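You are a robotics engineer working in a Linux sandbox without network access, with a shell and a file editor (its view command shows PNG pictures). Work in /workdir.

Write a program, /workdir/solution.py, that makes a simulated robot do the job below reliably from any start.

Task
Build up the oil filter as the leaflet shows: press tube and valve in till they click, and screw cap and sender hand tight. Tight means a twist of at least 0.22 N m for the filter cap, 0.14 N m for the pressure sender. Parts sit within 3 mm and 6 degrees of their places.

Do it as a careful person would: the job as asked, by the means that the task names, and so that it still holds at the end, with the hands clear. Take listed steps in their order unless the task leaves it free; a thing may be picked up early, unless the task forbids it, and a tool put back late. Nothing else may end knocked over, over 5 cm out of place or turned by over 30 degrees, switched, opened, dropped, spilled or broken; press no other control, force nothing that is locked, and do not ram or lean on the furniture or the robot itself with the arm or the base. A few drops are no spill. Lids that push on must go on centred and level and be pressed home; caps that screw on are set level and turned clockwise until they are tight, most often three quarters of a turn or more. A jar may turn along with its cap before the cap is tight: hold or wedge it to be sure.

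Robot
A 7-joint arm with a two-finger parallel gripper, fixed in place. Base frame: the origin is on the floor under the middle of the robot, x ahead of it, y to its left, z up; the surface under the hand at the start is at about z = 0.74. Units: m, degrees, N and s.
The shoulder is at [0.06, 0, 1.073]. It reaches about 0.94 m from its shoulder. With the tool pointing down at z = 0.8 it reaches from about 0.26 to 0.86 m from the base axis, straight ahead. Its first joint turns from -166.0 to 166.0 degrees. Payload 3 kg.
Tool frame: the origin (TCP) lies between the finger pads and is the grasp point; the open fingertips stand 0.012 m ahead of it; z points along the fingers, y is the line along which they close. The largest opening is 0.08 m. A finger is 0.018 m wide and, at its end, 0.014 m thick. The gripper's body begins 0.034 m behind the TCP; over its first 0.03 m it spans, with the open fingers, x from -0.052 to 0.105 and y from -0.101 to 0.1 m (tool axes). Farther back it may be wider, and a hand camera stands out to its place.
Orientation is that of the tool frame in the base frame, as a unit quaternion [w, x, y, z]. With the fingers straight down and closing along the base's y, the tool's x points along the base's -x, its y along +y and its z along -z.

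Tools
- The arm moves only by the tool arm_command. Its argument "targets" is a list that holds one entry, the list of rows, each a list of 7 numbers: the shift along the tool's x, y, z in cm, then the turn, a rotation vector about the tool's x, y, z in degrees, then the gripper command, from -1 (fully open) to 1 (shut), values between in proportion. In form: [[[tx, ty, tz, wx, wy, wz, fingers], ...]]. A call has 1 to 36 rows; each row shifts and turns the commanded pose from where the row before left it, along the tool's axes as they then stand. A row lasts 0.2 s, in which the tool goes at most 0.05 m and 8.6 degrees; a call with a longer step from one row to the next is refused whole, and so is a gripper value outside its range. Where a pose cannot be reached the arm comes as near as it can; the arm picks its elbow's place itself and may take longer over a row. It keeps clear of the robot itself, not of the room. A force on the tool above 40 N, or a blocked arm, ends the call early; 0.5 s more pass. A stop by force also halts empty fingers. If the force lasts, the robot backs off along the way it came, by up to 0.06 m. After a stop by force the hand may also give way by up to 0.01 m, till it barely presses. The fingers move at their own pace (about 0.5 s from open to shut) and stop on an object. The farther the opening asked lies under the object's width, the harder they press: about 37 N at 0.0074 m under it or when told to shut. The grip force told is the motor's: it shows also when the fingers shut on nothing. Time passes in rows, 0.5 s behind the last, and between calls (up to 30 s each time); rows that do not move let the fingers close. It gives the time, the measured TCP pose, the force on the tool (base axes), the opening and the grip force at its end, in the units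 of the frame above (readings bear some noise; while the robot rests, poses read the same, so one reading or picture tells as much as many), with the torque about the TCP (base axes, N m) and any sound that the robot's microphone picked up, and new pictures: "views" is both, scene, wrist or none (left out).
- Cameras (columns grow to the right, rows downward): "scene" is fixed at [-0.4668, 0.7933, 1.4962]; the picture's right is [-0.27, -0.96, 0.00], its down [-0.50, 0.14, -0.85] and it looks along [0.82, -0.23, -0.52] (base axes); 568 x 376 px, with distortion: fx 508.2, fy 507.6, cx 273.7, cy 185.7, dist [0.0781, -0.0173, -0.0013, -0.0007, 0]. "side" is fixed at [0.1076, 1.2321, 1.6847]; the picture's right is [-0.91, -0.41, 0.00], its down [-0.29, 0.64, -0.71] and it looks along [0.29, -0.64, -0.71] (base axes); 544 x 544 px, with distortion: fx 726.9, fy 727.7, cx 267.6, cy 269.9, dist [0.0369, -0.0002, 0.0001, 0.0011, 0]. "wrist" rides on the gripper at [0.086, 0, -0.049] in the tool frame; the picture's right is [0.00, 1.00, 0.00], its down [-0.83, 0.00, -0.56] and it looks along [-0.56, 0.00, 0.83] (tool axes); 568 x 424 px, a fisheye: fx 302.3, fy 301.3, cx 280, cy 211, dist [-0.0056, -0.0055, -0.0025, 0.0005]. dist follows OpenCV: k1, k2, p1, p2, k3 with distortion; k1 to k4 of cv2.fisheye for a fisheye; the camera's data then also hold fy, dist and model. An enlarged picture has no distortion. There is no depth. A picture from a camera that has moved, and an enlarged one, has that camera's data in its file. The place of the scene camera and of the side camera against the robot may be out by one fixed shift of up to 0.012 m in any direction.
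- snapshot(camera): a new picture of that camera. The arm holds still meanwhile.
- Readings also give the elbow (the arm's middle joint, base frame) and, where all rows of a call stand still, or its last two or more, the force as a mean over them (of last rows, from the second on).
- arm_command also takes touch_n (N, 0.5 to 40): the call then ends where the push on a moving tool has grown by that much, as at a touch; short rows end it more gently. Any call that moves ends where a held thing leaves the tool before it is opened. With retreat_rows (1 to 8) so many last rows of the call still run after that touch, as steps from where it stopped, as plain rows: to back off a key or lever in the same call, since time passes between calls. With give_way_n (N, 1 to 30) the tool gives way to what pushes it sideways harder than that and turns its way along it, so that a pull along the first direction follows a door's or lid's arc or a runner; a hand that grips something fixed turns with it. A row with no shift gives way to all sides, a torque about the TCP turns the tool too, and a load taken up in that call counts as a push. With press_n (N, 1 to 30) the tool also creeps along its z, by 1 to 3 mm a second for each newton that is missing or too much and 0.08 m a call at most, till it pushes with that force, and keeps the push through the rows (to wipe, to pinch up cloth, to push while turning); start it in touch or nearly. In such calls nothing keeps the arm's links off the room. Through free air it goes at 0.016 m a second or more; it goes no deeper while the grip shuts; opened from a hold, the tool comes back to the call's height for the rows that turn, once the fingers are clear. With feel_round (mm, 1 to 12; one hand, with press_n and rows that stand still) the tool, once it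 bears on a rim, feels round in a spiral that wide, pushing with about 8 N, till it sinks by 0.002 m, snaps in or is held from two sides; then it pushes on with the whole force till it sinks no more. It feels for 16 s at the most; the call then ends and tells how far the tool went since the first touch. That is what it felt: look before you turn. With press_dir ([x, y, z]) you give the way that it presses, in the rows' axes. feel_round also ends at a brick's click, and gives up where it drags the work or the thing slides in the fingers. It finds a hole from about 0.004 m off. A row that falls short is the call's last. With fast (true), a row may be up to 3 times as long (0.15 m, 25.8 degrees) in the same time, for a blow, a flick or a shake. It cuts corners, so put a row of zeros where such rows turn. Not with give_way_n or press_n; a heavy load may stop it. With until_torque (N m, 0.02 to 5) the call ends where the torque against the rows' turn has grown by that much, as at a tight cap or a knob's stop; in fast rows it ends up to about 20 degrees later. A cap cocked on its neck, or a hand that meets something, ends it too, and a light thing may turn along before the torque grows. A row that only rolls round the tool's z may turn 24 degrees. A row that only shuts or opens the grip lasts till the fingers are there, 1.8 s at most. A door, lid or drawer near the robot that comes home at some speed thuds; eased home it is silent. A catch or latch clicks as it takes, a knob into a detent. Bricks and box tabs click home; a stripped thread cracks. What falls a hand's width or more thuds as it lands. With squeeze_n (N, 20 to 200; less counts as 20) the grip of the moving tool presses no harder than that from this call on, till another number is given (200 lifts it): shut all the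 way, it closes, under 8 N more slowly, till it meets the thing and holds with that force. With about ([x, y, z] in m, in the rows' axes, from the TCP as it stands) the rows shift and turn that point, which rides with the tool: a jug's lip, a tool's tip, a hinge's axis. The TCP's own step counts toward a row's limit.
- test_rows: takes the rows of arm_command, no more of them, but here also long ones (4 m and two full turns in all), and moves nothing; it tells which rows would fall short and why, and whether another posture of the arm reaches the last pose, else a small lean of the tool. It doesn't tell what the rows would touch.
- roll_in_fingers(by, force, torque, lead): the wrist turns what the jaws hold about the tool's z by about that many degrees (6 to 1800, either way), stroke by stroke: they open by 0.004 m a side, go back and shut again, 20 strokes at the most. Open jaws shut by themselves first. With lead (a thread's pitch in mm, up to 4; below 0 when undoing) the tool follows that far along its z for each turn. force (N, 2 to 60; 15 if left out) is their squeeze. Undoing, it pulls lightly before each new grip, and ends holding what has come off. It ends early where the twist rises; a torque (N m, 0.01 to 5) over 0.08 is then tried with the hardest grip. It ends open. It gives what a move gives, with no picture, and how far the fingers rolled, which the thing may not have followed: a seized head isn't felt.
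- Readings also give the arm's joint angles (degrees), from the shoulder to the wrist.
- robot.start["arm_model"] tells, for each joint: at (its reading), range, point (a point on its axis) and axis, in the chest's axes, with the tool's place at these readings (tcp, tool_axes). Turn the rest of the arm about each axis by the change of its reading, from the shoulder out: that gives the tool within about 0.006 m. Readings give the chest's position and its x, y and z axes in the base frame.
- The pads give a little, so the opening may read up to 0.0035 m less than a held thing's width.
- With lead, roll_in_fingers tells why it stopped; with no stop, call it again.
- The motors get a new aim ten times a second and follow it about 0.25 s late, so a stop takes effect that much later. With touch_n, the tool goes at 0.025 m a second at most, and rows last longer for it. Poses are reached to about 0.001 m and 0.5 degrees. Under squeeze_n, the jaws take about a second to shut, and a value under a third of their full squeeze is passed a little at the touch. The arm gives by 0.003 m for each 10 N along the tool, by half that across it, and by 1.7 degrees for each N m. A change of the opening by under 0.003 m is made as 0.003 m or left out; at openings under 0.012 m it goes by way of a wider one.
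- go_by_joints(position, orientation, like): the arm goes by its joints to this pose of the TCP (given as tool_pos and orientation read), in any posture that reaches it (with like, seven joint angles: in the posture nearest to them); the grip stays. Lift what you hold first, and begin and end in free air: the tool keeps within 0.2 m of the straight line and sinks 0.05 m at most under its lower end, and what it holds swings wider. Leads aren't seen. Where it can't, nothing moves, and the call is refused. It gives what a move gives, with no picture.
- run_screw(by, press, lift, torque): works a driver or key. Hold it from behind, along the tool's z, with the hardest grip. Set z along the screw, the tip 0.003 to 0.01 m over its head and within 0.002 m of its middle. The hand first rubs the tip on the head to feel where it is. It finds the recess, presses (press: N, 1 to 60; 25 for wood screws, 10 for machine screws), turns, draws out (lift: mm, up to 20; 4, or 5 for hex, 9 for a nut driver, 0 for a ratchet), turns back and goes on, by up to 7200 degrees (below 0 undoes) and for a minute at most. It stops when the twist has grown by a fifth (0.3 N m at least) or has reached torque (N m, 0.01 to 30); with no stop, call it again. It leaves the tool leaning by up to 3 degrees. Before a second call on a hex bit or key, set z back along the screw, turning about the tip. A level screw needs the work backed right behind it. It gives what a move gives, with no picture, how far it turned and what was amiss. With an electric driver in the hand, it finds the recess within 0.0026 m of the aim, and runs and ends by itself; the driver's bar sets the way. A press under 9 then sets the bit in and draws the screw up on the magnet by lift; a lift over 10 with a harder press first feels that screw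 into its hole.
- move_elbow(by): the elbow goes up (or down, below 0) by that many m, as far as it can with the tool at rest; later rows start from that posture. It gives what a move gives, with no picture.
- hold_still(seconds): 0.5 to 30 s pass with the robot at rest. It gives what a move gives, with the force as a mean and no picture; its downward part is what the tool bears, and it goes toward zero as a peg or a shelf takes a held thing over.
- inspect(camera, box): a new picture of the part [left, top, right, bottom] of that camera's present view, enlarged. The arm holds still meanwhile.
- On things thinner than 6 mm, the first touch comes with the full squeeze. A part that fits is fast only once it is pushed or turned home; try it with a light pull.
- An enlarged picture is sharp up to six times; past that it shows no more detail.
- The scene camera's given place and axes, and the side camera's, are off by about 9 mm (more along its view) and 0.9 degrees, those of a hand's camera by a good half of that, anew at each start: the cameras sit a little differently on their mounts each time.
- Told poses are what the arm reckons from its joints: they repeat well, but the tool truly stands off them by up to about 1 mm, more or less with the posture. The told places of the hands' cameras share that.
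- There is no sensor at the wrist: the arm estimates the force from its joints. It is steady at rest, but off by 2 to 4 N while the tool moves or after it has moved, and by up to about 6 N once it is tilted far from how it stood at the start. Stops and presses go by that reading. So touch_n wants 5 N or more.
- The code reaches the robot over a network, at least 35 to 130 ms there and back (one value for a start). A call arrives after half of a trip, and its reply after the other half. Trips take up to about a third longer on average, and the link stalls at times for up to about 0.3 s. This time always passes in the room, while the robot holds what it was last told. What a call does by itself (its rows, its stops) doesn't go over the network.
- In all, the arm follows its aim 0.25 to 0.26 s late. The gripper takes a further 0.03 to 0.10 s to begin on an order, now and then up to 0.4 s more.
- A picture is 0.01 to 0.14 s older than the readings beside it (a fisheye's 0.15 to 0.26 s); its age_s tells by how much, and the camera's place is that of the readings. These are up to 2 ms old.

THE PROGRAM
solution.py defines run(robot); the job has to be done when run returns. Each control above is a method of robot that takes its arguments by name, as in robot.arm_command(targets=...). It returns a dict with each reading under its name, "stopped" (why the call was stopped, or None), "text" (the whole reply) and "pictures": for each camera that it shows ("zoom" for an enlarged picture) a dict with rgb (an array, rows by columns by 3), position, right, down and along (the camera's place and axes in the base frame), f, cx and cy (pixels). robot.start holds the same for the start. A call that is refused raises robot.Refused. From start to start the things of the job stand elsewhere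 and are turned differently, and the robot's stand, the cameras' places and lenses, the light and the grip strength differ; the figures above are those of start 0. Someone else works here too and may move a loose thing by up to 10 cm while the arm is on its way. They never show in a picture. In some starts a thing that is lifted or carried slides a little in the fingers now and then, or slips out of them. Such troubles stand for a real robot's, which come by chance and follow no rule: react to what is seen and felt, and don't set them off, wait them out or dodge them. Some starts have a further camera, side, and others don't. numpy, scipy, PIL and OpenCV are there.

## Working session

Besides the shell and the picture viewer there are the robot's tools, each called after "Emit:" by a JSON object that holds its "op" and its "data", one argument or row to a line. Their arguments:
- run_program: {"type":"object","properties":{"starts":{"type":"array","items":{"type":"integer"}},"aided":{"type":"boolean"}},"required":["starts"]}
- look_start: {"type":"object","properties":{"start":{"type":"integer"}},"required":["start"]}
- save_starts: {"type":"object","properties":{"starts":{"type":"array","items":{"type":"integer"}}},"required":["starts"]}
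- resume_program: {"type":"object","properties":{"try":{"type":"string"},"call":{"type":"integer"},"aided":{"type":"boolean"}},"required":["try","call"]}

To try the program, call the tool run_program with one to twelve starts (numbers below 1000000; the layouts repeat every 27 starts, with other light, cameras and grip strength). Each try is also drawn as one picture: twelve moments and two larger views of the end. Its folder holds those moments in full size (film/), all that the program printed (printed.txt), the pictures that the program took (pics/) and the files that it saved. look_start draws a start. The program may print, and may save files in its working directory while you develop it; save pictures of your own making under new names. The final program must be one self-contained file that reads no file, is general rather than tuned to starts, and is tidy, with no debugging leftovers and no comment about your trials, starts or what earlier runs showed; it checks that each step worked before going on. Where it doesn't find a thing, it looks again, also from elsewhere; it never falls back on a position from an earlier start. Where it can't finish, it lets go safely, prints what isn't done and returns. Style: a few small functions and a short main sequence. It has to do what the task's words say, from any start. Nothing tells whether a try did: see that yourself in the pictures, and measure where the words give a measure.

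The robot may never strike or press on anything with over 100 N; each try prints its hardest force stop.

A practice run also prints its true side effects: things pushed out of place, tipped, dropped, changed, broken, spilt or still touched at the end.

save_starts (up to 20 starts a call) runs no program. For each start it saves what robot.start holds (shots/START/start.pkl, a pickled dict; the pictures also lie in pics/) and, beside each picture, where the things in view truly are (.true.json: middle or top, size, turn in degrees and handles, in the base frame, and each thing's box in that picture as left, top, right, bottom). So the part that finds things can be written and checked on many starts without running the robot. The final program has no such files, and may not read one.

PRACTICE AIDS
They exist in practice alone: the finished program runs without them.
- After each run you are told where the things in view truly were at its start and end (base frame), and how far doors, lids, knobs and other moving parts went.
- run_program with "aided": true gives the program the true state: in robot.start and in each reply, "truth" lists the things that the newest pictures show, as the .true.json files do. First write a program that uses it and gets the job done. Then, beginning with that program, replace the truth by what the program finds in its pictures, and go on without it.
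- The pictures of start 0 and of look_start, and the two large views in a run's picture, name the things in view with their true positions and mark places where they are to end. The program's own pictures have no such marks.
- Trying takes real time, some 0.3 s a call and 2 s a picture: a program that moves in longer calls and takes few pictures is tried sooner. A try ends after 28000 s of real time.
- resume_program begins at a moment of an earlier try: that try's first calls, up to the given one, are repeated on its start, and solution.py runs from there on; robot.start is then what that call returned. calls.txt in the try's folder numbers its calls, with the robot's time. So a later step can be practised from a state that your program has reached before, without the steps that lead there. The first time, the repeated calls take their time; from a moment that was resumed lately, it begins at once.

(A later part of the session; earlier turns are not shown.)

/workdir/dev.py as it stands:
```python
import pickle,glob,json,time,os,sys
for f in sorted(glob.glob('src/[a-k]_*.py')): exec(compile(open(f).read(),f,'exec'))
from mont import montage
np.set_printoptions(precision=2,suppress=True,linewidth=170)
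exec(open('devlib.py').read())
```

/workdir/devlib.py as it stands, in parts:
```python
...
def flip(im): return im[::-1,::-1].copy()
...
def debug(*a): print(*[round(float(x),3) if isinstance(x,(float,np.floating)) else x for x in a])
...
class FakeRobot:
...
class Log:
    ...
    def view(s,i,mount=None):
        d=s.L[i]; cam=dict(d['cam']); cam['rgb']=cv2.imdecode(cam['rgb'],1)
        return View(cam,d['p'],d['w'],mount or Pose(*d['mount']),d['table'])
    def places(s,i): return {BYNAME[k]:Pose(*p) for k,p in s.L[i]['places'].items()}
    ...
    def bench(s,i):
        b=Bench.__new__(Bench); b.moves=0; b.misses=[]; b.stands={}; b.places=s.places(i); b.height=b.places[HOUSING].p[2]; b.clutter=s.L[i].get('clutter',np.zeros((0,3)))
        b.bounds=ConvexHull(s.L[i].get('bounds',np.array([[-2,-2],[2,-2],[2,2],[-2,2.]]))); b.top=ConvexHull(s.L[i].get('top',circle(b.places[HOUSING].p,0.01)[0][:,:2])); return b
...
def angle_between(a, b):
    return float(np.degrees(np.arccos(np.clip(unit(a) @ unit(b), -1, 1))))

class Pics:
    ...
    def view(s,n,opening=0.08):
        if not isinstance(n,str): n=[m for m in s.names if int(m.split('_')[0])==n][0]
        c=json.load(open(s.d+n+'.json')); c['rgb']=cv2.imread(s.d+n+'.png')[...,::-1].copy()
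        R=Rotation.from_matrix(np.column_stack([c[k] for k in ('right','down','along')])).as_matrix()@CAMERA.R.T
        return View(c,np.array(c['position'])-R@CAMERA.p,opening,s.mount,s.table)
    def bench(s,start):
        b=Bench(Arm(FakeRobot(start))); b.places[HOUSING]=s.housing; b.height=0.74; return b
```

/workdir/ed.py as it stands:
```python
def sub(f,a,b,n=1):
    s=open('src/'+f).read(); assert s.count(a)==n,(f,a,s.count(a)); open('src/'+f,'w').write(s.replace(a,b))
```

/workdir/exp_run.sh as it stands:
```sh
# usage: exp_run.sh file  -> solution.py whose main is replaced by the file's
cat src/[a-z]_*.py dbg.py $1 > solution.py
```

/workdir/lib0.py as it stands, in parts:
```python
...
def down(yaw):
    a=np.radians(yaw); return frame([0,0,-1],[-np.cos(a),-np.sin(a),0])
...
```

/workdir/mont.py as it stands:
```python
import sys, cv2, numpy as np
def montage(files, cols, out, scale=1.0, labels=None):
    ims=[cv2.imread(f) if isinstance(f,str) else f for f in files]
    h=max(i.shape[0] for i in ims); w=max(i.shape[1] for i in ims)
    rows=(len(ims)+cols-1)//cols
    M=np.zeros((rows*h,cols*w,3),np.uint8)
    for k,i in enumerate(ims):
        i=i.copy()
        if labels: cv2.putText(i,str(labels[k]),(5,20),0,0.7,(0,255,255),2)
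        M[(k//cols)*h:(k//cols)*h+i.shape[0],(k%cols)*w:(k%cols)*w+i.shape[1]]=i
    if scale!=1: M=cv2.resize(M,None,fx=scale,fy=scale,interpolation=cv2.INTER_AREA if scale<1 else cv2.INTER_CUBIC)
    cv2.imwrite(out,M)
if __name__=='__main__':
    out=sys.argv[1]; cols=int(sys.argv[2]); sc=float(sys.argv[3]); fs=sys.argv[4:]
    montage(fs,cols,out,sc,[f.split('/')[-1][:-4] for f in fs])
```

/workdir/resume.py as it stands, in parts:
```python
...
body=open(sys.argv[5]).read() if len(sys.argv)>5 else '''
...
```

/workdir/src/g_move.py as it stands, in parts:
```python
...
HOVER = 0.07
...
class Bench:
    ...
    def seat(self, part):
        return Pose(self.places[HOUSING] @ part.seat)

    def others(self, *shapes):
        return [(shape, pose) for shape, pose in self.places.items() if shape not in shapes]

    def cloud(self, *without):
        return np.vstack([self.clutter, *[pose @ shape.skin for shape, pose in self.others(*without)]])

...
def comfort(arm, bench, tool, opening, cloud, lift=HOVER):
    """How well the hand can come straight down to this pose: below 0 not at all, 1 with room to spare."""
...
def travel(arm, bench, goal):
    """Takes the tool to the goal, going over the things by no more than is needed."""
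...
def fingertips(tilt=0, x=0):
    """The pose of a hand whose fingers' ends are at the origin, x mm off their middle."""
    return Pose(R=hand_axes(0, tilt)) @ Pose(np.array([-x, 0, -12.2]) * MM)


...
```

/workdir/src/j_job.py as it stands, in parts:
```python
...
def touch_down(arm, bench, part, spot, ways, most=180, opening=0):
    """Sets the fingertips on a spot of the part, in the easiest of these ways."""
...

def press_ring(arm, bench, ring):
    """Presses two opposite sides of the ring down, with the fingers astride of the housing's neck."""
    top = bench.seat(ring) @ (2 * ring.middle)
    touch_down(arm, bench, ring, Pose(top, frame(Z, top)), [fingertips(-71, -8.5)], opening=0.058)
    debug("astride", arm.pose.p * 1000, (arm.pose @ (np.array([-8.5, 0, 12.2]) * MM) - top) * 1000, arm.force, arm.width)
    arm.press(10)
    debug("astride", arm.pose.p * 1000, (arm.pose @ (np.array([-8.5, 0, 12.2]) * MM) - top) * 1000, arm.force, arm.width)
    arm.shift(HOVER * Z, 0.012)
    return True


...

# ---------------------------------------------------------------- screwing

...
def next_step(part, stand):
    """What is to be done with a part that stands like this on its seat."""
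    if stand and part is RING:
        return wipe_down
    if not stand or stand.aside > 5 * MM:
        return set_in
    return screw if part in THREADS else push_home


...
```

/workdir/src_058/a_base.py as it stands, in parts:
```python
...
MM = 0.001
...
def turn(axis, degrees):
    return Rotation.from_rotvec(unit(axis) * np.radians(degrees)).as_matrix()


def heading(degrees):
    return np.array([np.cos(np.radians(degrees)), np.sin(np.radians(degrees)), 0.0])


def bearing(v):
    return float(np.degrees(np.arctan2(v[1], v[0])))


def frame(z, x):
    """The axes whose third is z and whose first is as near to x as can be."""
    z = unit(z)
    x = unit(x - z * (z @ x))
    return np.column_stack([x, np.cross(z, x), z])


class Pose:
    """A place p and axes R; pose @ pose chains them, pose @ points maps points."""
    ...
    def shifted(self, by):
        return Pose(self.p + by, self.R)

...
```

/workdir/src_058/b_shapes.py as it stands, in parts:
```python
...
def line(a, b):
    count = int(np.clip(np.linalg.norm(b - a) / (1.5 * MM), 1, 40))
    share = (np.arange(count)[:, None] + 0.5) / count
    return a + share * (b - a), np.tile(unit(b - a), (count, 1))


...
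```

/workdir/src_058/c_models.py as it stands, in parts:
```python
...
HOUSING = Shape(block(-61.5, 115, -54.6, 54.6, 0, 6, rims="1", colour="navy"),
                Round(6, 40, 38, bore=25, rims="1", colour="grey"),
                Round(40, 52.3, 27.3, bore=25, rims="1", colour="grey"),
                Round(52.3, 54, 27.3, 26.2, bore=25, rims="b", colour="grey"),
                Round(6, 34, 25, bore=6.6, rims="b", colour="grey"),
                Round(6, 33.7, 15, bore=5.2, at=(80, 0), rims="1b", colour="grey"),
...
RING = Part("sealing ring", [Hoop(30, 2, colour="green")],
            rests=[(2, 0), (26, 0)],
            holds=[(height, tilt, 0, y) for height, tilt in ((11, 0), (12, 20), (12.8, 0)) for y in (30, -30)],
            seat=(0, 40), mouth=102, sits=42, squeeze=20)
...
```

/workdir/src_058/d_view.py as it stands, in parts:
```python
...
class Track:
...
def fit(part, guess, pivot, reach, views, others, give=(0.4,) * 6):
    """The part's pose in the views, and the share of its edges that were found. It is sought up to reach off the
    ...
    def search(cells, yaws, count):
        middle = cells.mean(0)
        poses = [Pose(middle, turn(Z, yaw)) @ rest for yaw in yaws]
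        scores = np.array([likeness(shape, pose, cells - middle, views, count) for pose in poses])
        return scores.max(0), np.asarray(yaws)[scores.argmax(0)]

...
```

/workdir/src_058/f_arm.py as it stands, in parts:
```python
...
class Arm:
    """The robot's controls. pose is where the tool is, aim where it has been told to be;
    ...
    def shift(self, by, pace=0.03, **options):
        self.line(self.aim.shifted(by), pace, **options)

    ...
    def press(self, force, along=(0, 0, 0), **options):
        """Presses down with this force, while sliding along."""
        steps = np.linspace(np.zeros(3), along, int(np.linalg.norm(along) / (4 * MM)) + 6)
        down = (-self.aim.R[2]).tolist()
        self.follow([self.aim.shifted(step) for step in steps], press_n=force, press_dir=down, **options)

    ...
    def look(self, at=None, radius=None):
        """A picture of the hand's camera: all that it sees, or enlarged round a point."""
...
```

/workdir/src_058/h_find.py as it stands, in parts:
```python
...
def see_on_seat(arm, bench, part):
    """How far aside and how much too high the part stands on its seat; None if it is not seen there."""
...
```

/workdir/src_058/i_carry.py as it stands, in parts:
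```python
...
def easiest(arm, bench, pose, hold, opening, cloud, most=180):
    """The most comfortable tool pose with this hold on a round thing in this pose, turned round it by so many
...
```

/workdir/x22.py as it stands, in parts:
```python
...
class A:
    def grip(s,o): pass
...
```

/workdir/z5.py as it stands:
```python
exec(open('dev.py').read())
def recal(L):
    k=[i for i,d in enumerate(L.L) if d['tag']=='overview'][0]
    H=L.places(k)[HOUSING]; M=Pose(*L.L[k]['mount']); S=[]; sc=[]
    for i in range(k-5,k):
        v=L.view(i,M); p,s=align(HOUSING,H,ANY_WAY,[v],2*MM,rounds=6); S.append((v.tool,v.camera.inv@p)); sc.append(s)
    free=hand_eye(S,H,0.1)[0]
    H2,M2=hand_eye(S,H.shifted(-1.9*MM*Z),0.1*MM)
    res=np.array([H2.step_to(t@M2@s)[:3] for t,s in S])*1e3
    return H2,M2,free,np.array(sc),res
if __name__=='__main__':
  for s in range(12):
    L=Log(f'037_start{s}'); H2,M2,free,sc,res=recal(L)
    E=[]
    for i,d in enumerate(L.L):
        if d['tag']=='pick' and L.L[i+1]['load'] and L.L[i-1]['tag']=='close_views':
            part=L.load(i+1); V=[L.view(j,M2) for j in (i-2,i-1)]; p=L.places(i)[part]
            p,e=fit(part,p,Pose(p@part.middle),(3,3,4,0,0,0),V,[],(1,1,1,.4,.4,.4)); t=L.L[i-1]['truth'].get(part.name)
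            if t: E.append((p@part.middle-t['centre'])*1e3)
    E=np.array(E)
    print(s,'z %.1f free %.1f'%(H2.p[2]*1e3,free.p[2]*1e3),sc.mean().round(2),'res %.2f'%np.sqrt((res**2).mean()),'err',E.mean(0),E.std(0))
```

View /workdir/runs/059_start544/film.png

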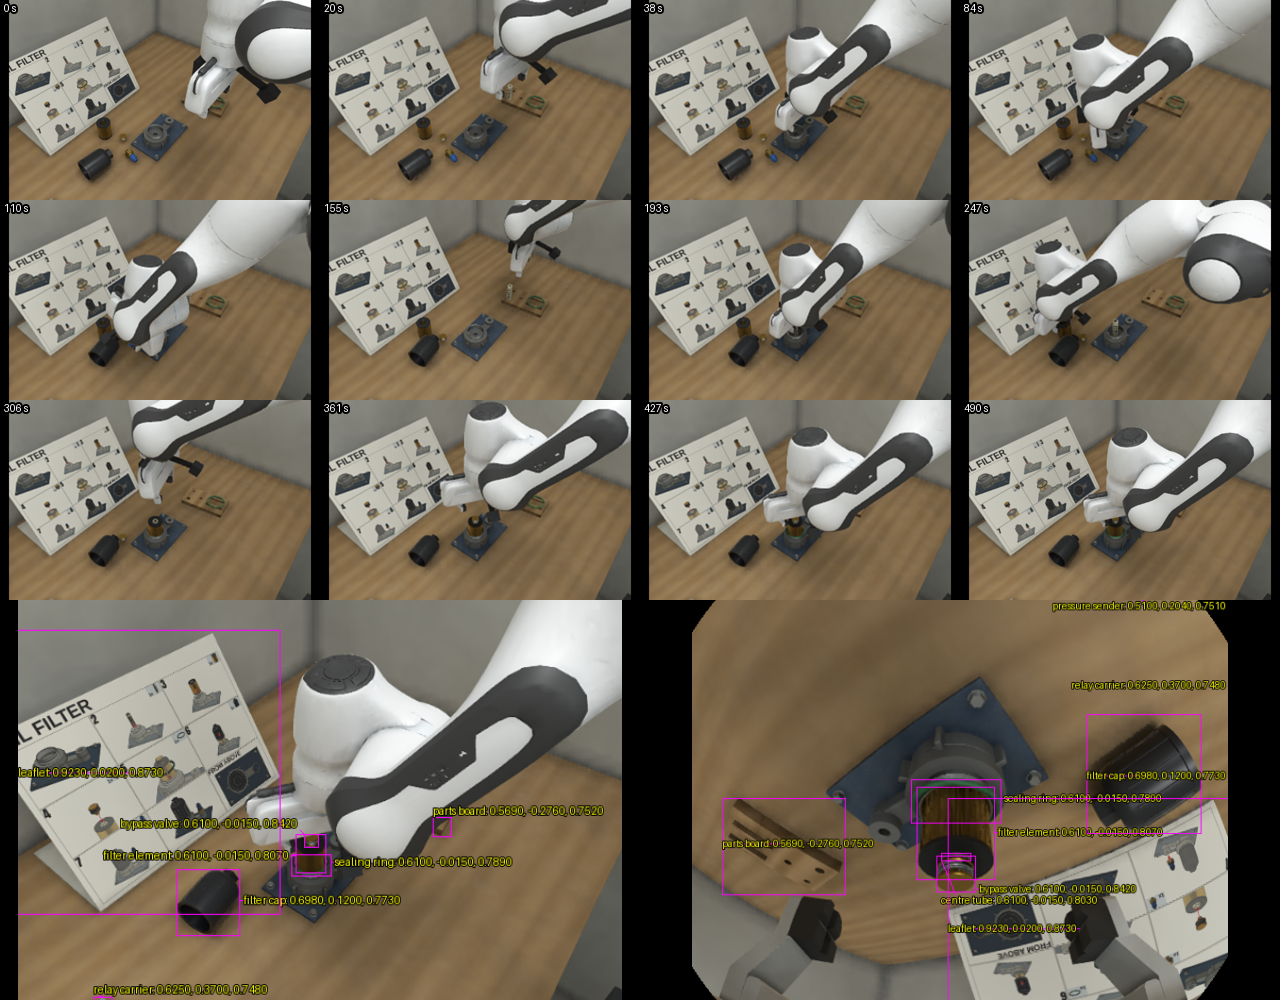

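```bash
cd /workdir; cat > x24.py <<'E'
exec(open('dev.py').read())
import re
for d in ['runs/058_start544']+sorted(glob.glob('runs/05[06]_*')+glob.glob('runs/04[1-3]_*'))[::2]:
    if not os.path.exists(d+'/log.pkl'): continue
    L=Log(d); s=int(d.split('start')[1]); i=0
    if s!=544:
        m=re.search(r'\[pic (\d+) close_views\]seat sealing ring',open(d+'/debug.txt').read())
        if not m: continue
        i=int(m[1])
    b=L.bench(i); arm=Arm(FakeRobot(s)); top=b.seat(RING)@(2*RING.middle); cloud=b.cloud(RING)
    print(d[5:].ljust(13),''.join('#' if comfort(arm,b,Pose(top,frame(Z,top))@Pose(R=turn(Z,spin))@fingertips(-71,-8.5),0.058,cloud)>0 else '.' for spin in range(-180,180,10)))
E
python x24.py; cat > /tmp/body.py <<'E'
    see_on_seat(arm, bench, RING)
    for k in range(3):
        ring=RING; top = bench.seat(ring) @ (2 * ring.middle); way=Pose(R=turn(Z,90))@fingertips(-71, -8.5)
        touch_down(arm, bench, ring, Pose(top, frame(Z, bench.places[ring].z)), [way, Pose(R=turn(Z,180))@way], 30, opening=0.058)
        debug("astride", bearing(arm.pose.R[:,1]), (arm.pose @ (np.array([-8.5, 0, 12.2]) * MM) - top) * 1000, arm.force, arm.width)
        arm.look(top,0.06)
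        for f in (10,20):
            arm.press(f)
            debug("astride", (arm.pose @ (np.array([-8.5, 0, 12.2]) * MM) - top) * 1000, arm.force, arm.width)
            arm.look(top,0.06)
        arm.shift(HOVER * Z, 0.012)
        stand = see_on_seat(arm, bench, RING)
        if max(stand) < 0.003: break
E
python resume.py 058_start544 0 3 0.08 /tmp/body.py
```

```text
058_start544  ....###.....####..............#####.
041_start12   ....###.....#...........##.########.
042_start13   ....###.....####.....#####.########.
042_start28   ....###.....##..........###########.
042_start41   ....##....................########..
043_start16   ....#.#......#..........#########.#.
043_start20   ....###.....###.....................
043_start23   ............####.....########.......
043_start26   ....###.....#....................##.
050_start420  ....##.....#..............########..
050_start453  ....###...................########..
056_start501  ....##.....#..............########..
056_start503  ....###.............................
056_start507  ....###...................########..
```

Emit:
{"op": "resume_program", "data": {
  "try": "058_start544",
  "call": 218
}}

```text
start 544: the program ran to its end; ended at 499 s after 42 calls; force stops 0; side effects: none; picture: runs/060_start544/film.png
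truly, at the start (base frame, m): filter element middle [0.762, 0.067, 0.771], turned 148.0 degrees; sealing ring middle [0.53, -0.281, 0.766], turned -83.0 degrees; centre tube middle [0.625, -0.245, 0.783], turned -83.0 degrees; bypass valve middle [0.697, 0.047, 0.751], turned 6.0 degrees; filter cap middle [0.683, 0.172, 0.773], turned -99.0 degrees; pressure sender middle [0.63, 0.084, 0.751], turned -99.0 degrees
truly, at the end (base frame, m): filter element middle [0.61, -0.015, 0.807], turned 142.0 degrees; sealing ring middle [0.61, -0.015, 0.782], turned -7.0 degrees; centre tube middle [0.61, -0.015, 0.803], turned -62.0 degrees; bypass valve middle [0.61, -0.015, 0.842], turned 122.0 degrees; filter cap middle [0.698, 0.12, 0.773], turned -172.0 degrees; pressure sender middle [0.51, 0.204, 0.751], turned -69.0 degrees; parts board middle [0.569, -0.276, 0.752], turned -83.0 degrees; slim relay middle [0.569, 0.344, 0.763], turned -90.0 degrees; cube relay middle [0.625, 0.344, 0.763], turned -90.0 degrees; leaflet middle [0.923, 0.02, 0.873], turned -92.0 degrees; fuse puller middle [0.681, 0.344, 0.765], turned -90.0 degrees; relay carrier middle [0.625, 0.37, 0.748], turned -90.0 degrees; cube relay middle [0.569, 0.396, 0.763], turned -90.0 degrees
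```

```bash
cd /workdir; cut -c1-220 runs/060_start544/debug.txt; cat runs/060_start544/printed.txt; cat u4.py
```

```text
  [pic 0 close_views]  [pic 1 close_views]seat sealing ring 0.933 0.674 [ 1.   -0.81  6.7 ] 13.197  -82.545
touch 0.552
astride -112.582 [ 0.68 -0.43 11.2 ] [0.6 0.3 1.6] 0.057
  [pic 2 main]astride [ 0.98 -0.29  7.74] [ 1.3 -0.6 10.1] 0.057
  [pic 3 main]astride [ 1.36 -0.41  7.5 ] [-1.7 -1.2 18.3] 0.057
  [pic 4 main]  [pic 5 close_views]  [pic 6 close_views]seat sealing ring 0.904 0.672 [ 1.62 -0.42  6.19] 11.183  -24.932
touch 0.556
astride -44.972 [-0.06  0.58 13.72] [ 0.  -0.8  0.4] 0.058
  [pic 7 main]astride [ 1.07 -0.11  1.04] [ 2.6  0.3 10.2] 0.058
  [pic 8 main]astride [1.69 0.1  0.71] [ 2.2  1.6 20.2] 0.058
  [pic 9 main]  [pic 10 close_views]  [pic 11 close_views]seat sealing ring 0.905 0.621 [ 0.98 -0.73 -0.55] 1.442  65.644
time 155.323
exec(open('dev.py').read())
ims=[]
for a in sys.argv[1:]:
    run,idx=a.split(':'); L=Log(run)
    for i in idx.split(','):
        v=L.view(abs(int(i))); ims.append(flip(v.rgb[...,::-1]) if i.startswith('-') else L.show(int(i)))
montage(ims,3,'v/a.png',0.8)
```

```bash
cd /workdir; python - <<'E'
exec(open('dev.py').read())
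L=Log('060_start544')
ims=[cv2.resize(flip(L.view(i).rgb[...,::-1]),(520,520)) for i in (2,3,4,7,8,10)]
cv2.imwrite('v/a.png',np.vstack([np.hstack(ims[:3]),np.hstack(ims[3:])]))
E
```

```text
(no output)
```

View /workdir/v/a.png

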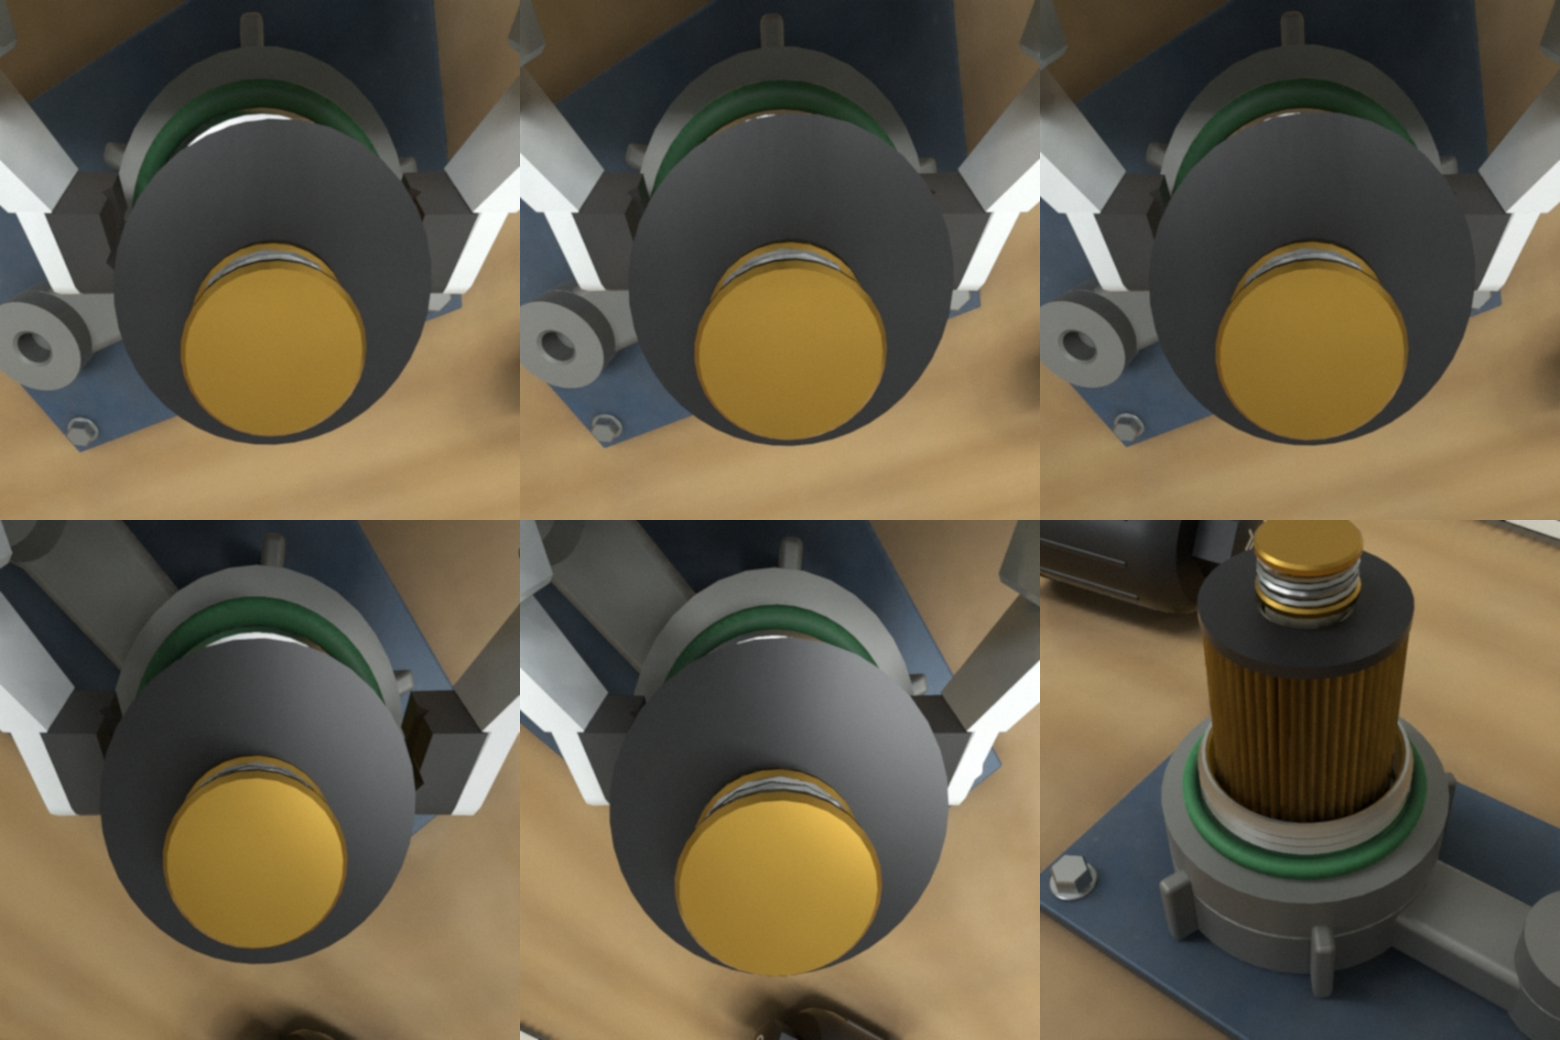

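```bash
cd /workdir; cat > /tmp/body.py <<'E'
    def watch(tag):
        seat=bench.seat(RING); view=arm.look(seat.p+0.01*Z,0.06); guess=Pose(seat.p+0.005*Z)
        pose,e=fit(RING,guess,Pose(guess@RING.middle),(2,2,8,15,15,0),[view],bench.others(RING))
        tip=arm.pose@(np.array([9,0,12.2])*MM)-seat.p
        debug(tag,'tip r,z',np.linalg.norm(tip[:2])*1e3,tip[2]*1e3-4,'F',arm.force,'ring',e,(pose@RING.middle-seat@RING.middle)*1e3,angle_between(pose.z,Z),bearing(pose.z))
    see_on_seat(arm, bench, RING)
    pose=bench.places[RING]
    way = Pose(-0.029 * X) @ fingertips(12, -9)
    spot = Pose(bench.seat(RING).p + 0.018 * Z, frame(Z, pose.z))
    ease,tool=max((easiest(arm,bench,spot,w,0,bench.cloud(RING),20) for w in [way, way @ Pose(R=turn(Z, 180))]),key=first)
    arm.grip(0,20); travel(arm,bench,tool.shifted(HOVER*Z)); arm.line(tool,0.01)
    watch('start')
    for k in range(10):
        arm.shift(-1.6*MM*Z,1*MM,rest=1); watch(k)
    arm.shift(HOVER * Z, 0.012)
    see_on_seat(arm, bench, RING)
E
python resume.py 058_start544 0 3 0.08 /tmp/body.py
```

```text
(no output)
```

Emit:
{"op": "resume_program", "data": {
  "try": "058_start544",
  "call": 218
}}

```text
start 544: the program ran to its end; ended at 475 s after 35 calls; force stops 0; side effects: none; picture: runs/061_start544/film.png
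truly, at the start (base frame, m): filter element middle [0.762, 0.067, 0.771], turned 148.0 degrees; sealing ring middle [0.53, -0.281, 0.766], turned -83.0 degrees; centre tube middle [0.625, -0.245, 0.783], turned -83.0 degrees; bypass valve middle [0.697, 0.047, 0.751], turned 6.0 degrees; filter cap middle [0.683, 0.172, 0.773], turned -99.0 degrees; pressure sender middle [0.63, 0.084, 0.751], turned -99.0 degrees
truly, at the end (base frame, m): filter element middle [0.61, -0.014, 0.807], turned 140.0 degrees; sealing ring middle [0.61, -0.015, 0.789], turned 8.0 degrees; centre tube middle [0.61, -0.015, 0.803], turned -62.0 degrees; bypass valve middle [0.61, -0.015, 0.842], turned 122.0 degrees; filter cap middle [0.698, 0.12, 0.773], turned -172.0 degrees; pressure sender middle [0.51, 0.204, 0.751], turned -69.0 degrees; parts board middle [0.569, -0.276, 0.752], turned -83.0 degrees; slim relay middle [0.569, 0.344, 0.763], turned -90.0 degrees; cube relay middle [0.625, 0.344, 0.763], turned -90.0 degrees; leaflet middle [0.923, 0.02, 0.873], turned -92.0 degrees; fuse puller middle [0.681, 0.344, 0.765], turned -90.0 degrees; relay carrier middle [0.625, 0.37, 0.748], turned -90.0 degrees; cube relay middle [0.569, 0.396, 0.763], turned -90.0 degrees
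```

```bash
cd /workdir; cut -c1-220 runs/061_start544/debug.txt; cat runs/061_start544/printed.txt; python - <<'E'
exec(open('dev.py').read())
L=Log('061_start544')
ims=[cv2.resize(flip(L.view(i).rgb[...,::-1]),(390,390)) for i in range(2,14)]
cv2.imwrite('v/a.png',np.vstack([np.hstack(ims[k:k+4]) for k in (0,4,8)]))
E
```

```text
  [pic 0 close_views]  [pic 1 close_views]seat sealing ring 0.906 0.664 [ 1.19 -0.59  6.82] 12.891  -81.995
  [pic 2 watch]start tip r,z 29.604 13.778 F [-0.5 -0.7  0.8] ring 0.959 [ 1.9  -0.05  4.93] 4.966 -2.077
  [pic 3 watch]0 tip r,z 29.352 12.678 F [-0.9  1.1  2.6] ring 0.851 [1.18 0.08 4.33] 1.757 -70.971
  [pic 4 watch]1 tip r,z 29.266 11.379 F [0.8 1.4 2.3] ring 0.901 [0.99 0.01 4.21] 5.93 17.719
  [pic 5 watch]2 tip r,z 29.368 8.678 F [-1.3  0.6  0.1] ring 0.842 [ 2.08 -0.75  3.74] 5.7 -15.567
  [pic 6 watch]3 tip r,z 29.095 7.678 F [-3.1  1.3  1. ] ring 0.659 [-0.07  1.03  6.  ] 4.046 -27.323
  [pic 7 watch]4 tip r,z 29.689 6.078 F [-2.4  0.9  0.6] ring 0.686 [1.25 2.28 6.37] 1.677 1.258
  [pic 8 watch]5 tip r,z 29.378 4.478 F [-2.7  1.   1.1] ring 0.859 [ 3.35  2.08 13.28] 20.664 75.973
  [pic 9 watch]6 tip r,z 29.378 4.279 F [-2.2  1.6  3.4] ring 0.846 [ 3.32  2.12 12.84] 20.568 79.342
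  [pic 10 watch]7 tip r,z 29.378 3.979 F [-2.8  1.6  5.3] ring 0.872 [ 3.23  2.25 13.36] 20.779 76.417
  [pic 11 watch]8 tip r,z 29.623 3.394 F [-3.9  1.5  7.6] ring 0.932 [ 3.31  2.79 13.53] 19.11 75.057
  [pic 12 watch]9 tip r,z 29.511 2.894 F [-4.7  1.5  9.8] ring 0.72 [ 2.21  3.07 12.15] 17.285 70.847
  [pic 13 close_views]  [pic 14 close_views]seat sealing ring 0.873 0.653 [1.67 0.14 6.5 ] 12.841  46.743
time 125.7
```

View /workdir/v/a.png

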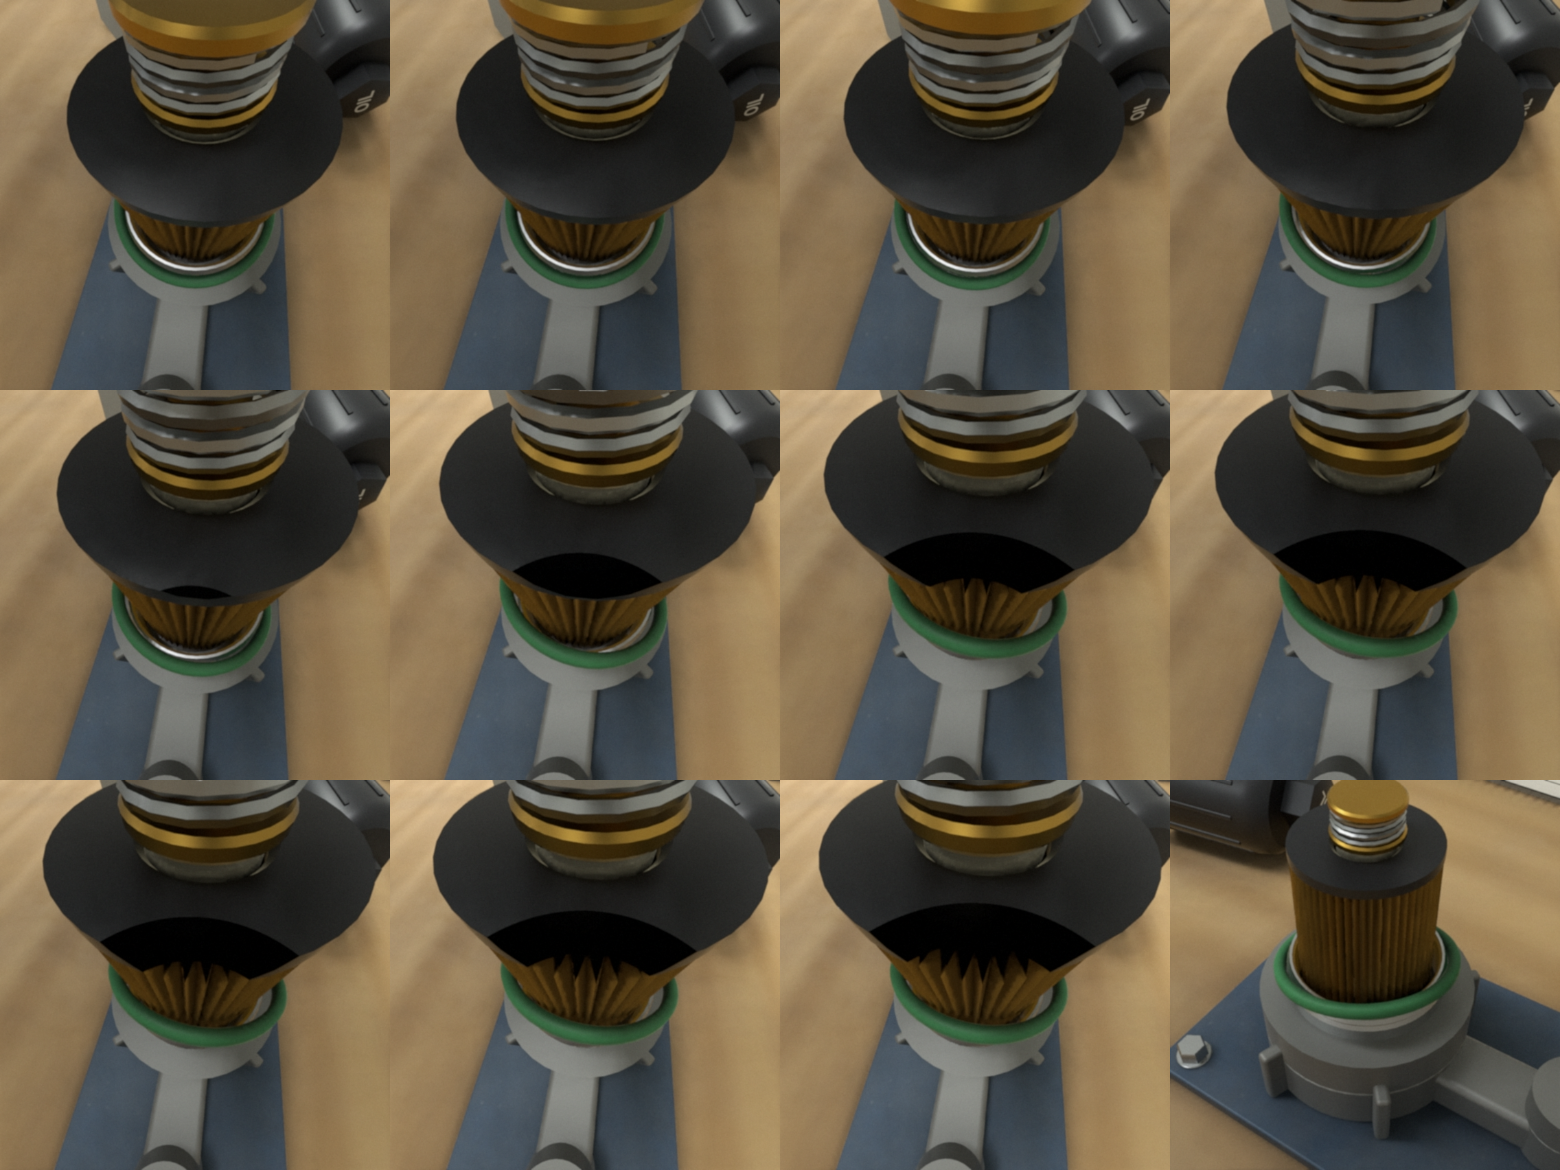

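```bash
cd /workdir; python - <<'E'
from ed import sub
s=open('src/j_job.py').read()
a=s.index('def press_ring'); b=s.index('# ---------------------------------------------------------------- screwing')
new='''def wipe_off(arm, bench, edge, stroke, height):
    """Wipes the ring's high side outward off a rim and just below it: from this edge, by this stroke and at about
    this height (mm)."""
    way = Pose(-edge * MM * X) @ fingertips(12, -9)
    spot = Pose(bench.places[HOUSING].p + height * MM * Z, frame(Z, bench.places[RING].z))
    touch_down(arm, bench, RING, spot, [way, way @ Pose(R=turn(Z, 180))], 20)
    debug("wipe", arm.pose.p * 1000, arm.force)
    arm.press(5, stroke * MM * heading(bearing(arm.pose.p - spot.p)))
    debug("wipe", arm.pose.p * 1000, arm.force)
    arm.shift(((spot @ way).p[2] - 8.5 * MM - arm.pose.p[2]) * Z, 2 * MM, touch_n=7)
    debug("wipe", arm.pose.p * 1000, arm.force)
    arm.shift(HOVER * Z, 0.012)


def press_astride(arm, bench):
    """Presses two opposite sides of the ring down, with the fingers astride of the housing's neck."""
    top = bench.seat(RING) @ (2 * RING.middle)
    touch_down(arm, bench, RING, Pose(top, frame(Z, top)), [fingertips(-71, -8.5)], opening=0.058)
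    debug("astride", bearing(arm.pose.R[:, 1]), (arm.pose @ (np.array([-8.5, 0, 12.2]) * MM) - top) * 1000, arm.force, arm.width)
    arm.press(10)
    debug("astride", (arm.pose @ (np.array([-8.5, 0, 12.2]) * MM) - top) * 1000, arm.force, arm.width)
    arm.shift(HOVER * Z, 0.012)


def work_down(arm, bench, ring):
    """Frees a ring that hangs askew on the element; one on the housing's neck is levelled and pressed down."""
    if (bench.places[ring] @ ring.outline)[:, 2].max() > bench.height + 0.072:
        wipe_off(arm, bench, edge=16.5, stroke=8.5, height=104)
    else:
        wipe_off(arm, bench, edge=25, stroke=4.5, height=59)
        with suppress(NoWay):
            press_astride(arm, bench)
    return True


'''
open('src/j_job.py','w').write(s[:a]+new+s[b:])
sub('j_job.py','return wipe_down','return work_down')
E
cat > /tmp/body0.py <<'E'
    def rock():
        way = Pose(-0.025 * X) @ fingertips(12, -9)
        spot = Pose(bench.places[HOUSING].p + 0.059 * Z, frame(Z, bench.places[RING].z))
        touch_down(arm, bench, RING, spot, [way, way @ Pose(R=turn(Z, 180))], 20)
        arm.press(5, 0.0045 * heading(bearing(arm.pose.p - spot.p))); arm.press(6); arm.shift(HOVER * Z, 0.012)
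        return see_on_seat(arm, bench, RING)
    stand=see_on_seat(arm, bench, RING)
    for k in range(NROCK): stand=rock()
    for k in range(4):
        if max(stand) < 0.003: break
        wipe_off(arm, bench, edge=25, stroke=4.5, height=59)
        see_on_seat(arm, bench, RING)
        press_astride(arm, bench)
        stand = see_on_seat(arm, bench, RING)
E
sed 's/NROCK/0/' /tmp/body0.py > /tmp/body.py; python resume.py 058_start544 0 3 0.08 /tmp/body.py
```

```text
(no output)
```

Emit:
{"op": "resume_program", "data": {
  "try": "058_start544",
  "call": 218
}}

```text
start 544: the program ran to its end; ended at 496 s after 30 calls; force stops 0; side effects: none; picture: runs/062_start544/film.png
truly, at the start (base frame, m): filter element middle [0.762, 0.067, 0.771], turned 148.0 degrees; sealing ring middle [0.53, -0.281, 0.766], turned -83.0 degrees; centre tube middle [0.625, -0.245, 0.783], turned -83.0 degrees; bypass valve middle [0.697, 0.047, 0.751], turned 6.0 degrees; filter cap middle [0.683, 0.172, 0.773], turned -99.0 degrees; pressure sender middle [0.63, 0.084, 0.751], turned -99.0 degrees
truly, at the end (base frame, m): filter element middle [0.61, -0.015, 0.807], turned 142.0 degrees; sealing ring middle [0.61, -0.015, 0.782], turned 8.0 degrees; centre tube middle [0.61, -0.015, 0.803], turned -62.0 degrees; bypass valve middle [0.61, -0.015, 0.842], turned 122.0 degrees; filter cap middle [0.698, 0.12, 0.773], turned -172.0 degrees; pressure sender middle [0.51, 0.204, 0.751], turned -69.0 degrees; parts board middle [0.569, -0.276, 0.752], turned -83.0 degrees; slim relay middle [0.569, 0.344, 0.763], turned -90.0 degrees; cube relay middle [0.625, 0.344, 0.763], turned -90.0 degrees; leaflet middle [0.923, 0.02, 0.873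], turned -92.0 degrees; fuse puller middle [0.681, 0.344, 0.765], turned -90.0 degrees; relay carrier middle [0.625, 0.37, 0.748], turned -90.0 degrees; cube relay middle [0.569, 0.396, 0.763], turned -90.0 degrees
```

```bash
cd /workdir; cut -c1-220 runs/062_start544/debug.txt; cat runs/062_start544/printed.txt; sed 's/NROCK/1/' /tmp/body0.py > /tmp/body.py; python resume.py 058_start544 0 3 0.08 /tmp/body.py
```

```text
  [pic 0 close_views]  [pic 1 close_views]seat sealing ring 0.931 0.665 [ 1.27 -0.33  7.22] 12.548  -80.455
touch 0.293
wipe [602.4  21.8 808. ] [ 1.  -1.2  1.5]
wipe [601.5  26.  796.1] [ 1.1 -0.8 -0.5]
wipe [601.7  25.9 800.2] [-0.4 -1.   0. ]
  [pic 2 close_views]  [pic 3 close_views]seat sealing ring 0.85 0.62 [0.09 0.94 1.01] 1.358  -17.893
touch 0.547
astride 48.606 [ 0.33 -0.64  1.18] [ 0.5 -0.1  1.7] 0.058
astride [ 0.45 -0.35  1.07] [ 0.7  0.1 11.1] 0.058
  [pic 4 close_views]  [pic 5 close_views]seat sealing ring 0.96 0.613 [ 0.96  0.48 -0.19] 0.122  -106.25
time 130.51
```

Emit:
{"op": "resume_program", "data": {
  "try": "058_start544",
  "call": 218
}}

```text
start 544: the program ran to its end; ended at 466 s after 17 calls; force stops 0; side effects: none; picture: runs/063_start544/film.png
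truly, at the start (base frame, m): filter element middle [0.762, 0.067, 0.771], turned 148.0 degrees; sealing ring middle [0.53, -0.281, 0.766], turned -83.0 degrees; centre tube middle [0.625, -0.245, 0.783], turned -83.0 degrees; bypass valve middle [0.697, 0.047, 0.751], turned 6.0 degrees; filter cap middle [0.683, 0.172, 0.773], turned -99.0 degrees; pressure sender middle [0.63, 0.084, 0.751], turned -99.0 degrees
truly, at the end (base frame, m): filter element middle [0.61, -0.015, 0.807], turned 142.0 degrees; sealing ring middle [0.61, -0.015, 0.782], turned 8.0 degrees; centre tube middle [0.61, -0.015, 0.803], turned -62.0 degrees; bypass valve middle [0.61, -0.015, 0.842], turned 122.0 degrees; filter cap middle [0.698, 0.12, 0.773], turned -172.0 degrees; pressure sender middle [0.51, 0.204, 0.751], turned -69.0 degrees; parts board middle [0.569, -0.276, 0.752], turned -83.0 degrees; slim relay middle [0.569, 0.344, 0.763], turned -90.0 degrees; cube relay middle [0.625, 0.344, 0.763], turned -90.0 degrees; leaflet middle [0.923, 0.02, 0.873], turned -92.0 degrees; fuse puller middle [0.681, 0.344, 0.765], turned -90.0 degrees; relay carrier middle [0.625, 0.37, 0.748], turned -90.0 degrees; cube relay middle [0.569, 0.396, 0.763], turned -90.0 degrees
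```

```bash
cd /workdir; cut -c1-220 runs/063_start544/debug.txt; cat runs/063_start544/printed.txt
```

```text
  [pic 0 close_views]  [pic 1 close_views]seat sealing ring 0.909 0.677 [ 1.32 -0.67  6.75] 12.905  -82.579
touch 0.293
  [pic 2 close_views]  [pic 3 close_views]seat sealing ring 0.944 0.615 [ 1.14  0.61 -0.61] 0.974  -109.719
time 97.382
```

```bash
cd /workdir; cat > /tmp/body0.py <<'E'
    bench.places[HOUSING]=bench.places[HOUSING].shifted(np.array(OFFSET)*MM)
    def rock():
        way = Pose(-0.029 * X) @ fingertips(12, -9)
        spot = Pose(bench.places[HOUSING].p + 0.056 * Z, frame(Z, bench.places[RING].z))
        touch_down(arm, bench, RING, spot, [way, way @ Pose(R=turn(Z, 180))], 20)
        arm.press(6); arm.shift(HOVER * Z, 0.012)
        return see_on_seat(arm, bench, RING)
    stand=see_on_seat(arm, bench, RING)
    for k in range(NROCK):
        if max(stand) > 0.003: stand=rock()
    for k in range(4):
        if max(stand) < 0.003: break
        wipe_off(arm, bench, edge=25, stroke=4.5, height=59)
        see_on_seat(arm, bench, RING)
        press_astride(arm, bench)
        stand = see_on_seat(arm, bench, RING)
E
cat > rk.sh <<'E'
sed "s/NROCK/$1/; s/OFFSET/$2/" /tmp/body0.py > /tmp/body.py; python resume.py 058_start544 0 3 0.08 /tmp/body.py
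E
sh rk.sh 0 "[1.2,-0.8,0]"
```

```text
(no output)
```

Emit:
{"op": "resume_program", "data": {
  "try": "058_start544",
  "call": 218
}}

```text
start 544: the program ran to its end; ended at 553 s after 55 calls; force stops 0; side effects: none; picture: runs/064_start544/film.png
truly, at the start (base frame, m): filter element middle [0.762, 0.067, 0.771], turned 148.0 degrees; sealing ring middle [0.53, -0.281, 0.766], turned -83.0 degrees; centre tube middle [0.625, -0.245, 0.783], turned -83.0 degrees; bypass valve middle [0.697, 0.047, 0.751], turned 6.0 degrees; filter cap middle [0.683, 0.172, 0.773], turned -99.0 degrees; pressure sender middle [0.63, 0.084, 0.751], turned -99.0 degrees
truly, at the end (base frame, m): filter element middle [0.609, -0.015, 0.807], turned 142.0 degrees; sealing ring middle [0.61, -0.015, 0.782], turned 9.0 degrees; centre tube middle [0.61, -0.015, 0.803], turned -62.0 degrees; bypass valve middle [0.61, -0.015, 0.842], turned 122.0 degrees; filter cap middle [0.698, 0.12, 0.773], turned -172.0 degrees; pressure sender middle [0.51, 0.204, 0.751], turned -69.0 degrees; parts board middle [0.569, -0.276, 0.752], turned -83.0 degrees; slim relay middle [0.569, 0.344, 0.763], turned -90.0 degrees; leaflet middle [0.923, 0.02, 0.873], turned -92.0 degrees; cube relay middle [0.625, 0.344, 0.763], turned -90.0 degrees; fuse puller middle [0.681, 0.344, 0.765], turned -90.0 degrees; relay carrier middle [0.625, 0.37, 0.748], turned -90.0 degrees; cube relay middle [0.569, 0.396, 0.763], turned -90.0 degrees
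```

```bash
cd /workdir; d=$(ls -d runs/06*_start544 | tail -1); echo $d; cut -c1-220 $d/debug.txt; cat $d/printed.txt; sh rk.sh 1 "[1.2,-0.8,0]"
```

```text
runs/064_start544
  [pic 0 close_views]  [pic 1 close_views]seat sealing ring 0.907 0.678 [0.2  0.15 6.52] 12.892  -83.117
touch 0.278
wipe [618.   20.6 804.7] [-0.5  0.1  1.5]
wipe [619.2  24.5 802.1] [-0.8  0.5 -0.1]
wipe [619.3  24.4 801.6] [-0.9  0.6  0.3]
  [pic 2 close_views]  [pic 3 close_views]seat sealing ring 0.92 0.647 [0.24 0.51 5.37] 10.099  8.12
touch 0.547
astride 48.337 [ 0.77 -0.59  7.08] [0.5 0.1 1. ] 0.058
astride [ 0.71 -0.78  6.57] [ 1.9 -1.  10.5] 0.058
  [pic 4 close_views]  [pic 5 close_views]seat sealing ring 0.893 0.667 [0.55 0.39 5.09] 7.875  -35.666
touch 0.268
wipe [580.2   5.9 805.2] [-1.5  0.9  1.4]
wipe [576.4   7.8 801.8] [-1.1  0.   1. ]
wipe [576.6   8.2 800.9] [-1.1  0.1  0.6]
  [pic 6 close_views]  [pic 7 close_views]seat sealing ring 0.955 0.612 [-0.2   1.28 -0.42] 1.164  -143.025
touch 0.547
astride 48.573 [ 0.22 -0.54  1.19] [-0.4  0.6  1.2] 0.057
astride [ 0.1  -0.23  0.91] [ 0.2  0.1 10.2] 0.057
  [pic 8 close_views]  [pic 9 close_views]seat sealing ring 0.892 0.633 [-1.48  1.    0.64] 0.788  26.638
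time 357.651
```

Emit:
{"op": "resume_program", "data": {
  "try": "058_start544",
  "call": 218
}}

```text
start 544: the program ran to its end; ended at 525 s after 41 calls; force stops 0; side effects: none; picture: runs/065_start544/film.png
truly, at the start (base frame, m): filter element middle [0.762, 0.067, 0.771], turned 148.0 degrees; sealing ring middle [0.53, -0.281, 0.766], turned -83.0 degrees; centre tube middle [0.625, -0.245, 0.783], turned -83.0 degrees; bypass valve middle [0.697, 0.047, 0.751], turned 6.0 degrees; filter cap middle [0.683, 0.172, 0.773], turned -99.0 degrees; pressure sender middle [0.63, 0.084, 0.751], turned -99.0 degrees
truly, at the end (base frame, m): filter element middle [0.61, -0.015, 0.807], turned 142.0 degrees; sealing ring middle [0.61, -0.015, 0.782], turned 10.0 degrees; centre tube middle [0.61, -0.015, 0.803], turned -62.0 degrees; bypass valve middle [0.61, -0.015, 0.842], turned 122.0 degrees; filter cap middle [0.698, 0.12, 0.773], turned -172.0 degrees; pressure sender middle [0.51, 0.204, 0.751], turned -69.0 degrees; parts board middle [0.569, -0.276, 0.752], turned -83.0 degrees; slim relay middle [0.569, 0.344, 0.763], turned -90.0 degrees; leaflet middle [0.923, 0.02, 0.873], turned -92.0 degrees; cube relay middle [0.625, 0.344, 0.763], turned -90.0 degrees; fuse puller middle [0.681, 0.344, 0.765], turned -90.0 degrees; relay carrier middle [0.625, 0.37, 0.748], turned -90.0 degrees; cube relay middle [0.569, 0.396, 0.763], turned -90.0 degrees
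```

```bash
cd /workdir; d=$(ls -d runs/06*_start544 | tail -1); echo $d; cut -c1-220 $d/debug.txt; cat $d/printed.txt
```

```text
runs/065_start544
  [pic 0 close_views]  [pic 1 close_views]seat sealing ring 0.912 0.671 [0.13 0.14 6.76] 12.839  -82.413
touch 0.214
  [pic 2 close_views]  [pic 3 close_views]seat sealing ring 0.93 0.673 [-0.06  0.5   6.12] 9.808  -51.07
touch 0.269
wipe [587.   13.9 807. ] [-0.9 -0.4  1.3]
wipe [584.4  17.5 802.2] [-0.2 -0.3  1.1]
wipe [584.4  17.4 800.7] [-0.4 -0.7  0.7]
  [pic 4 close_views]  [pic 5 close_views]seat sealing ring 0.951 0.661 [-0.1   0.92  5.18] 8.796  52.762
touch 0.547
astride 48.684 [1.   0.77 1.51] [0.1 0.9 1.9] 0.057
astride [1.19 0.4  1.23] [ 0.1  1.8 10.7] 0.057
  [pic 6 close_views]  [pic 7 close_views]seat sealing ring 0.889 0.61 [-0.39  0.6  -0.07] 0.509  44.965
time 207.683
```

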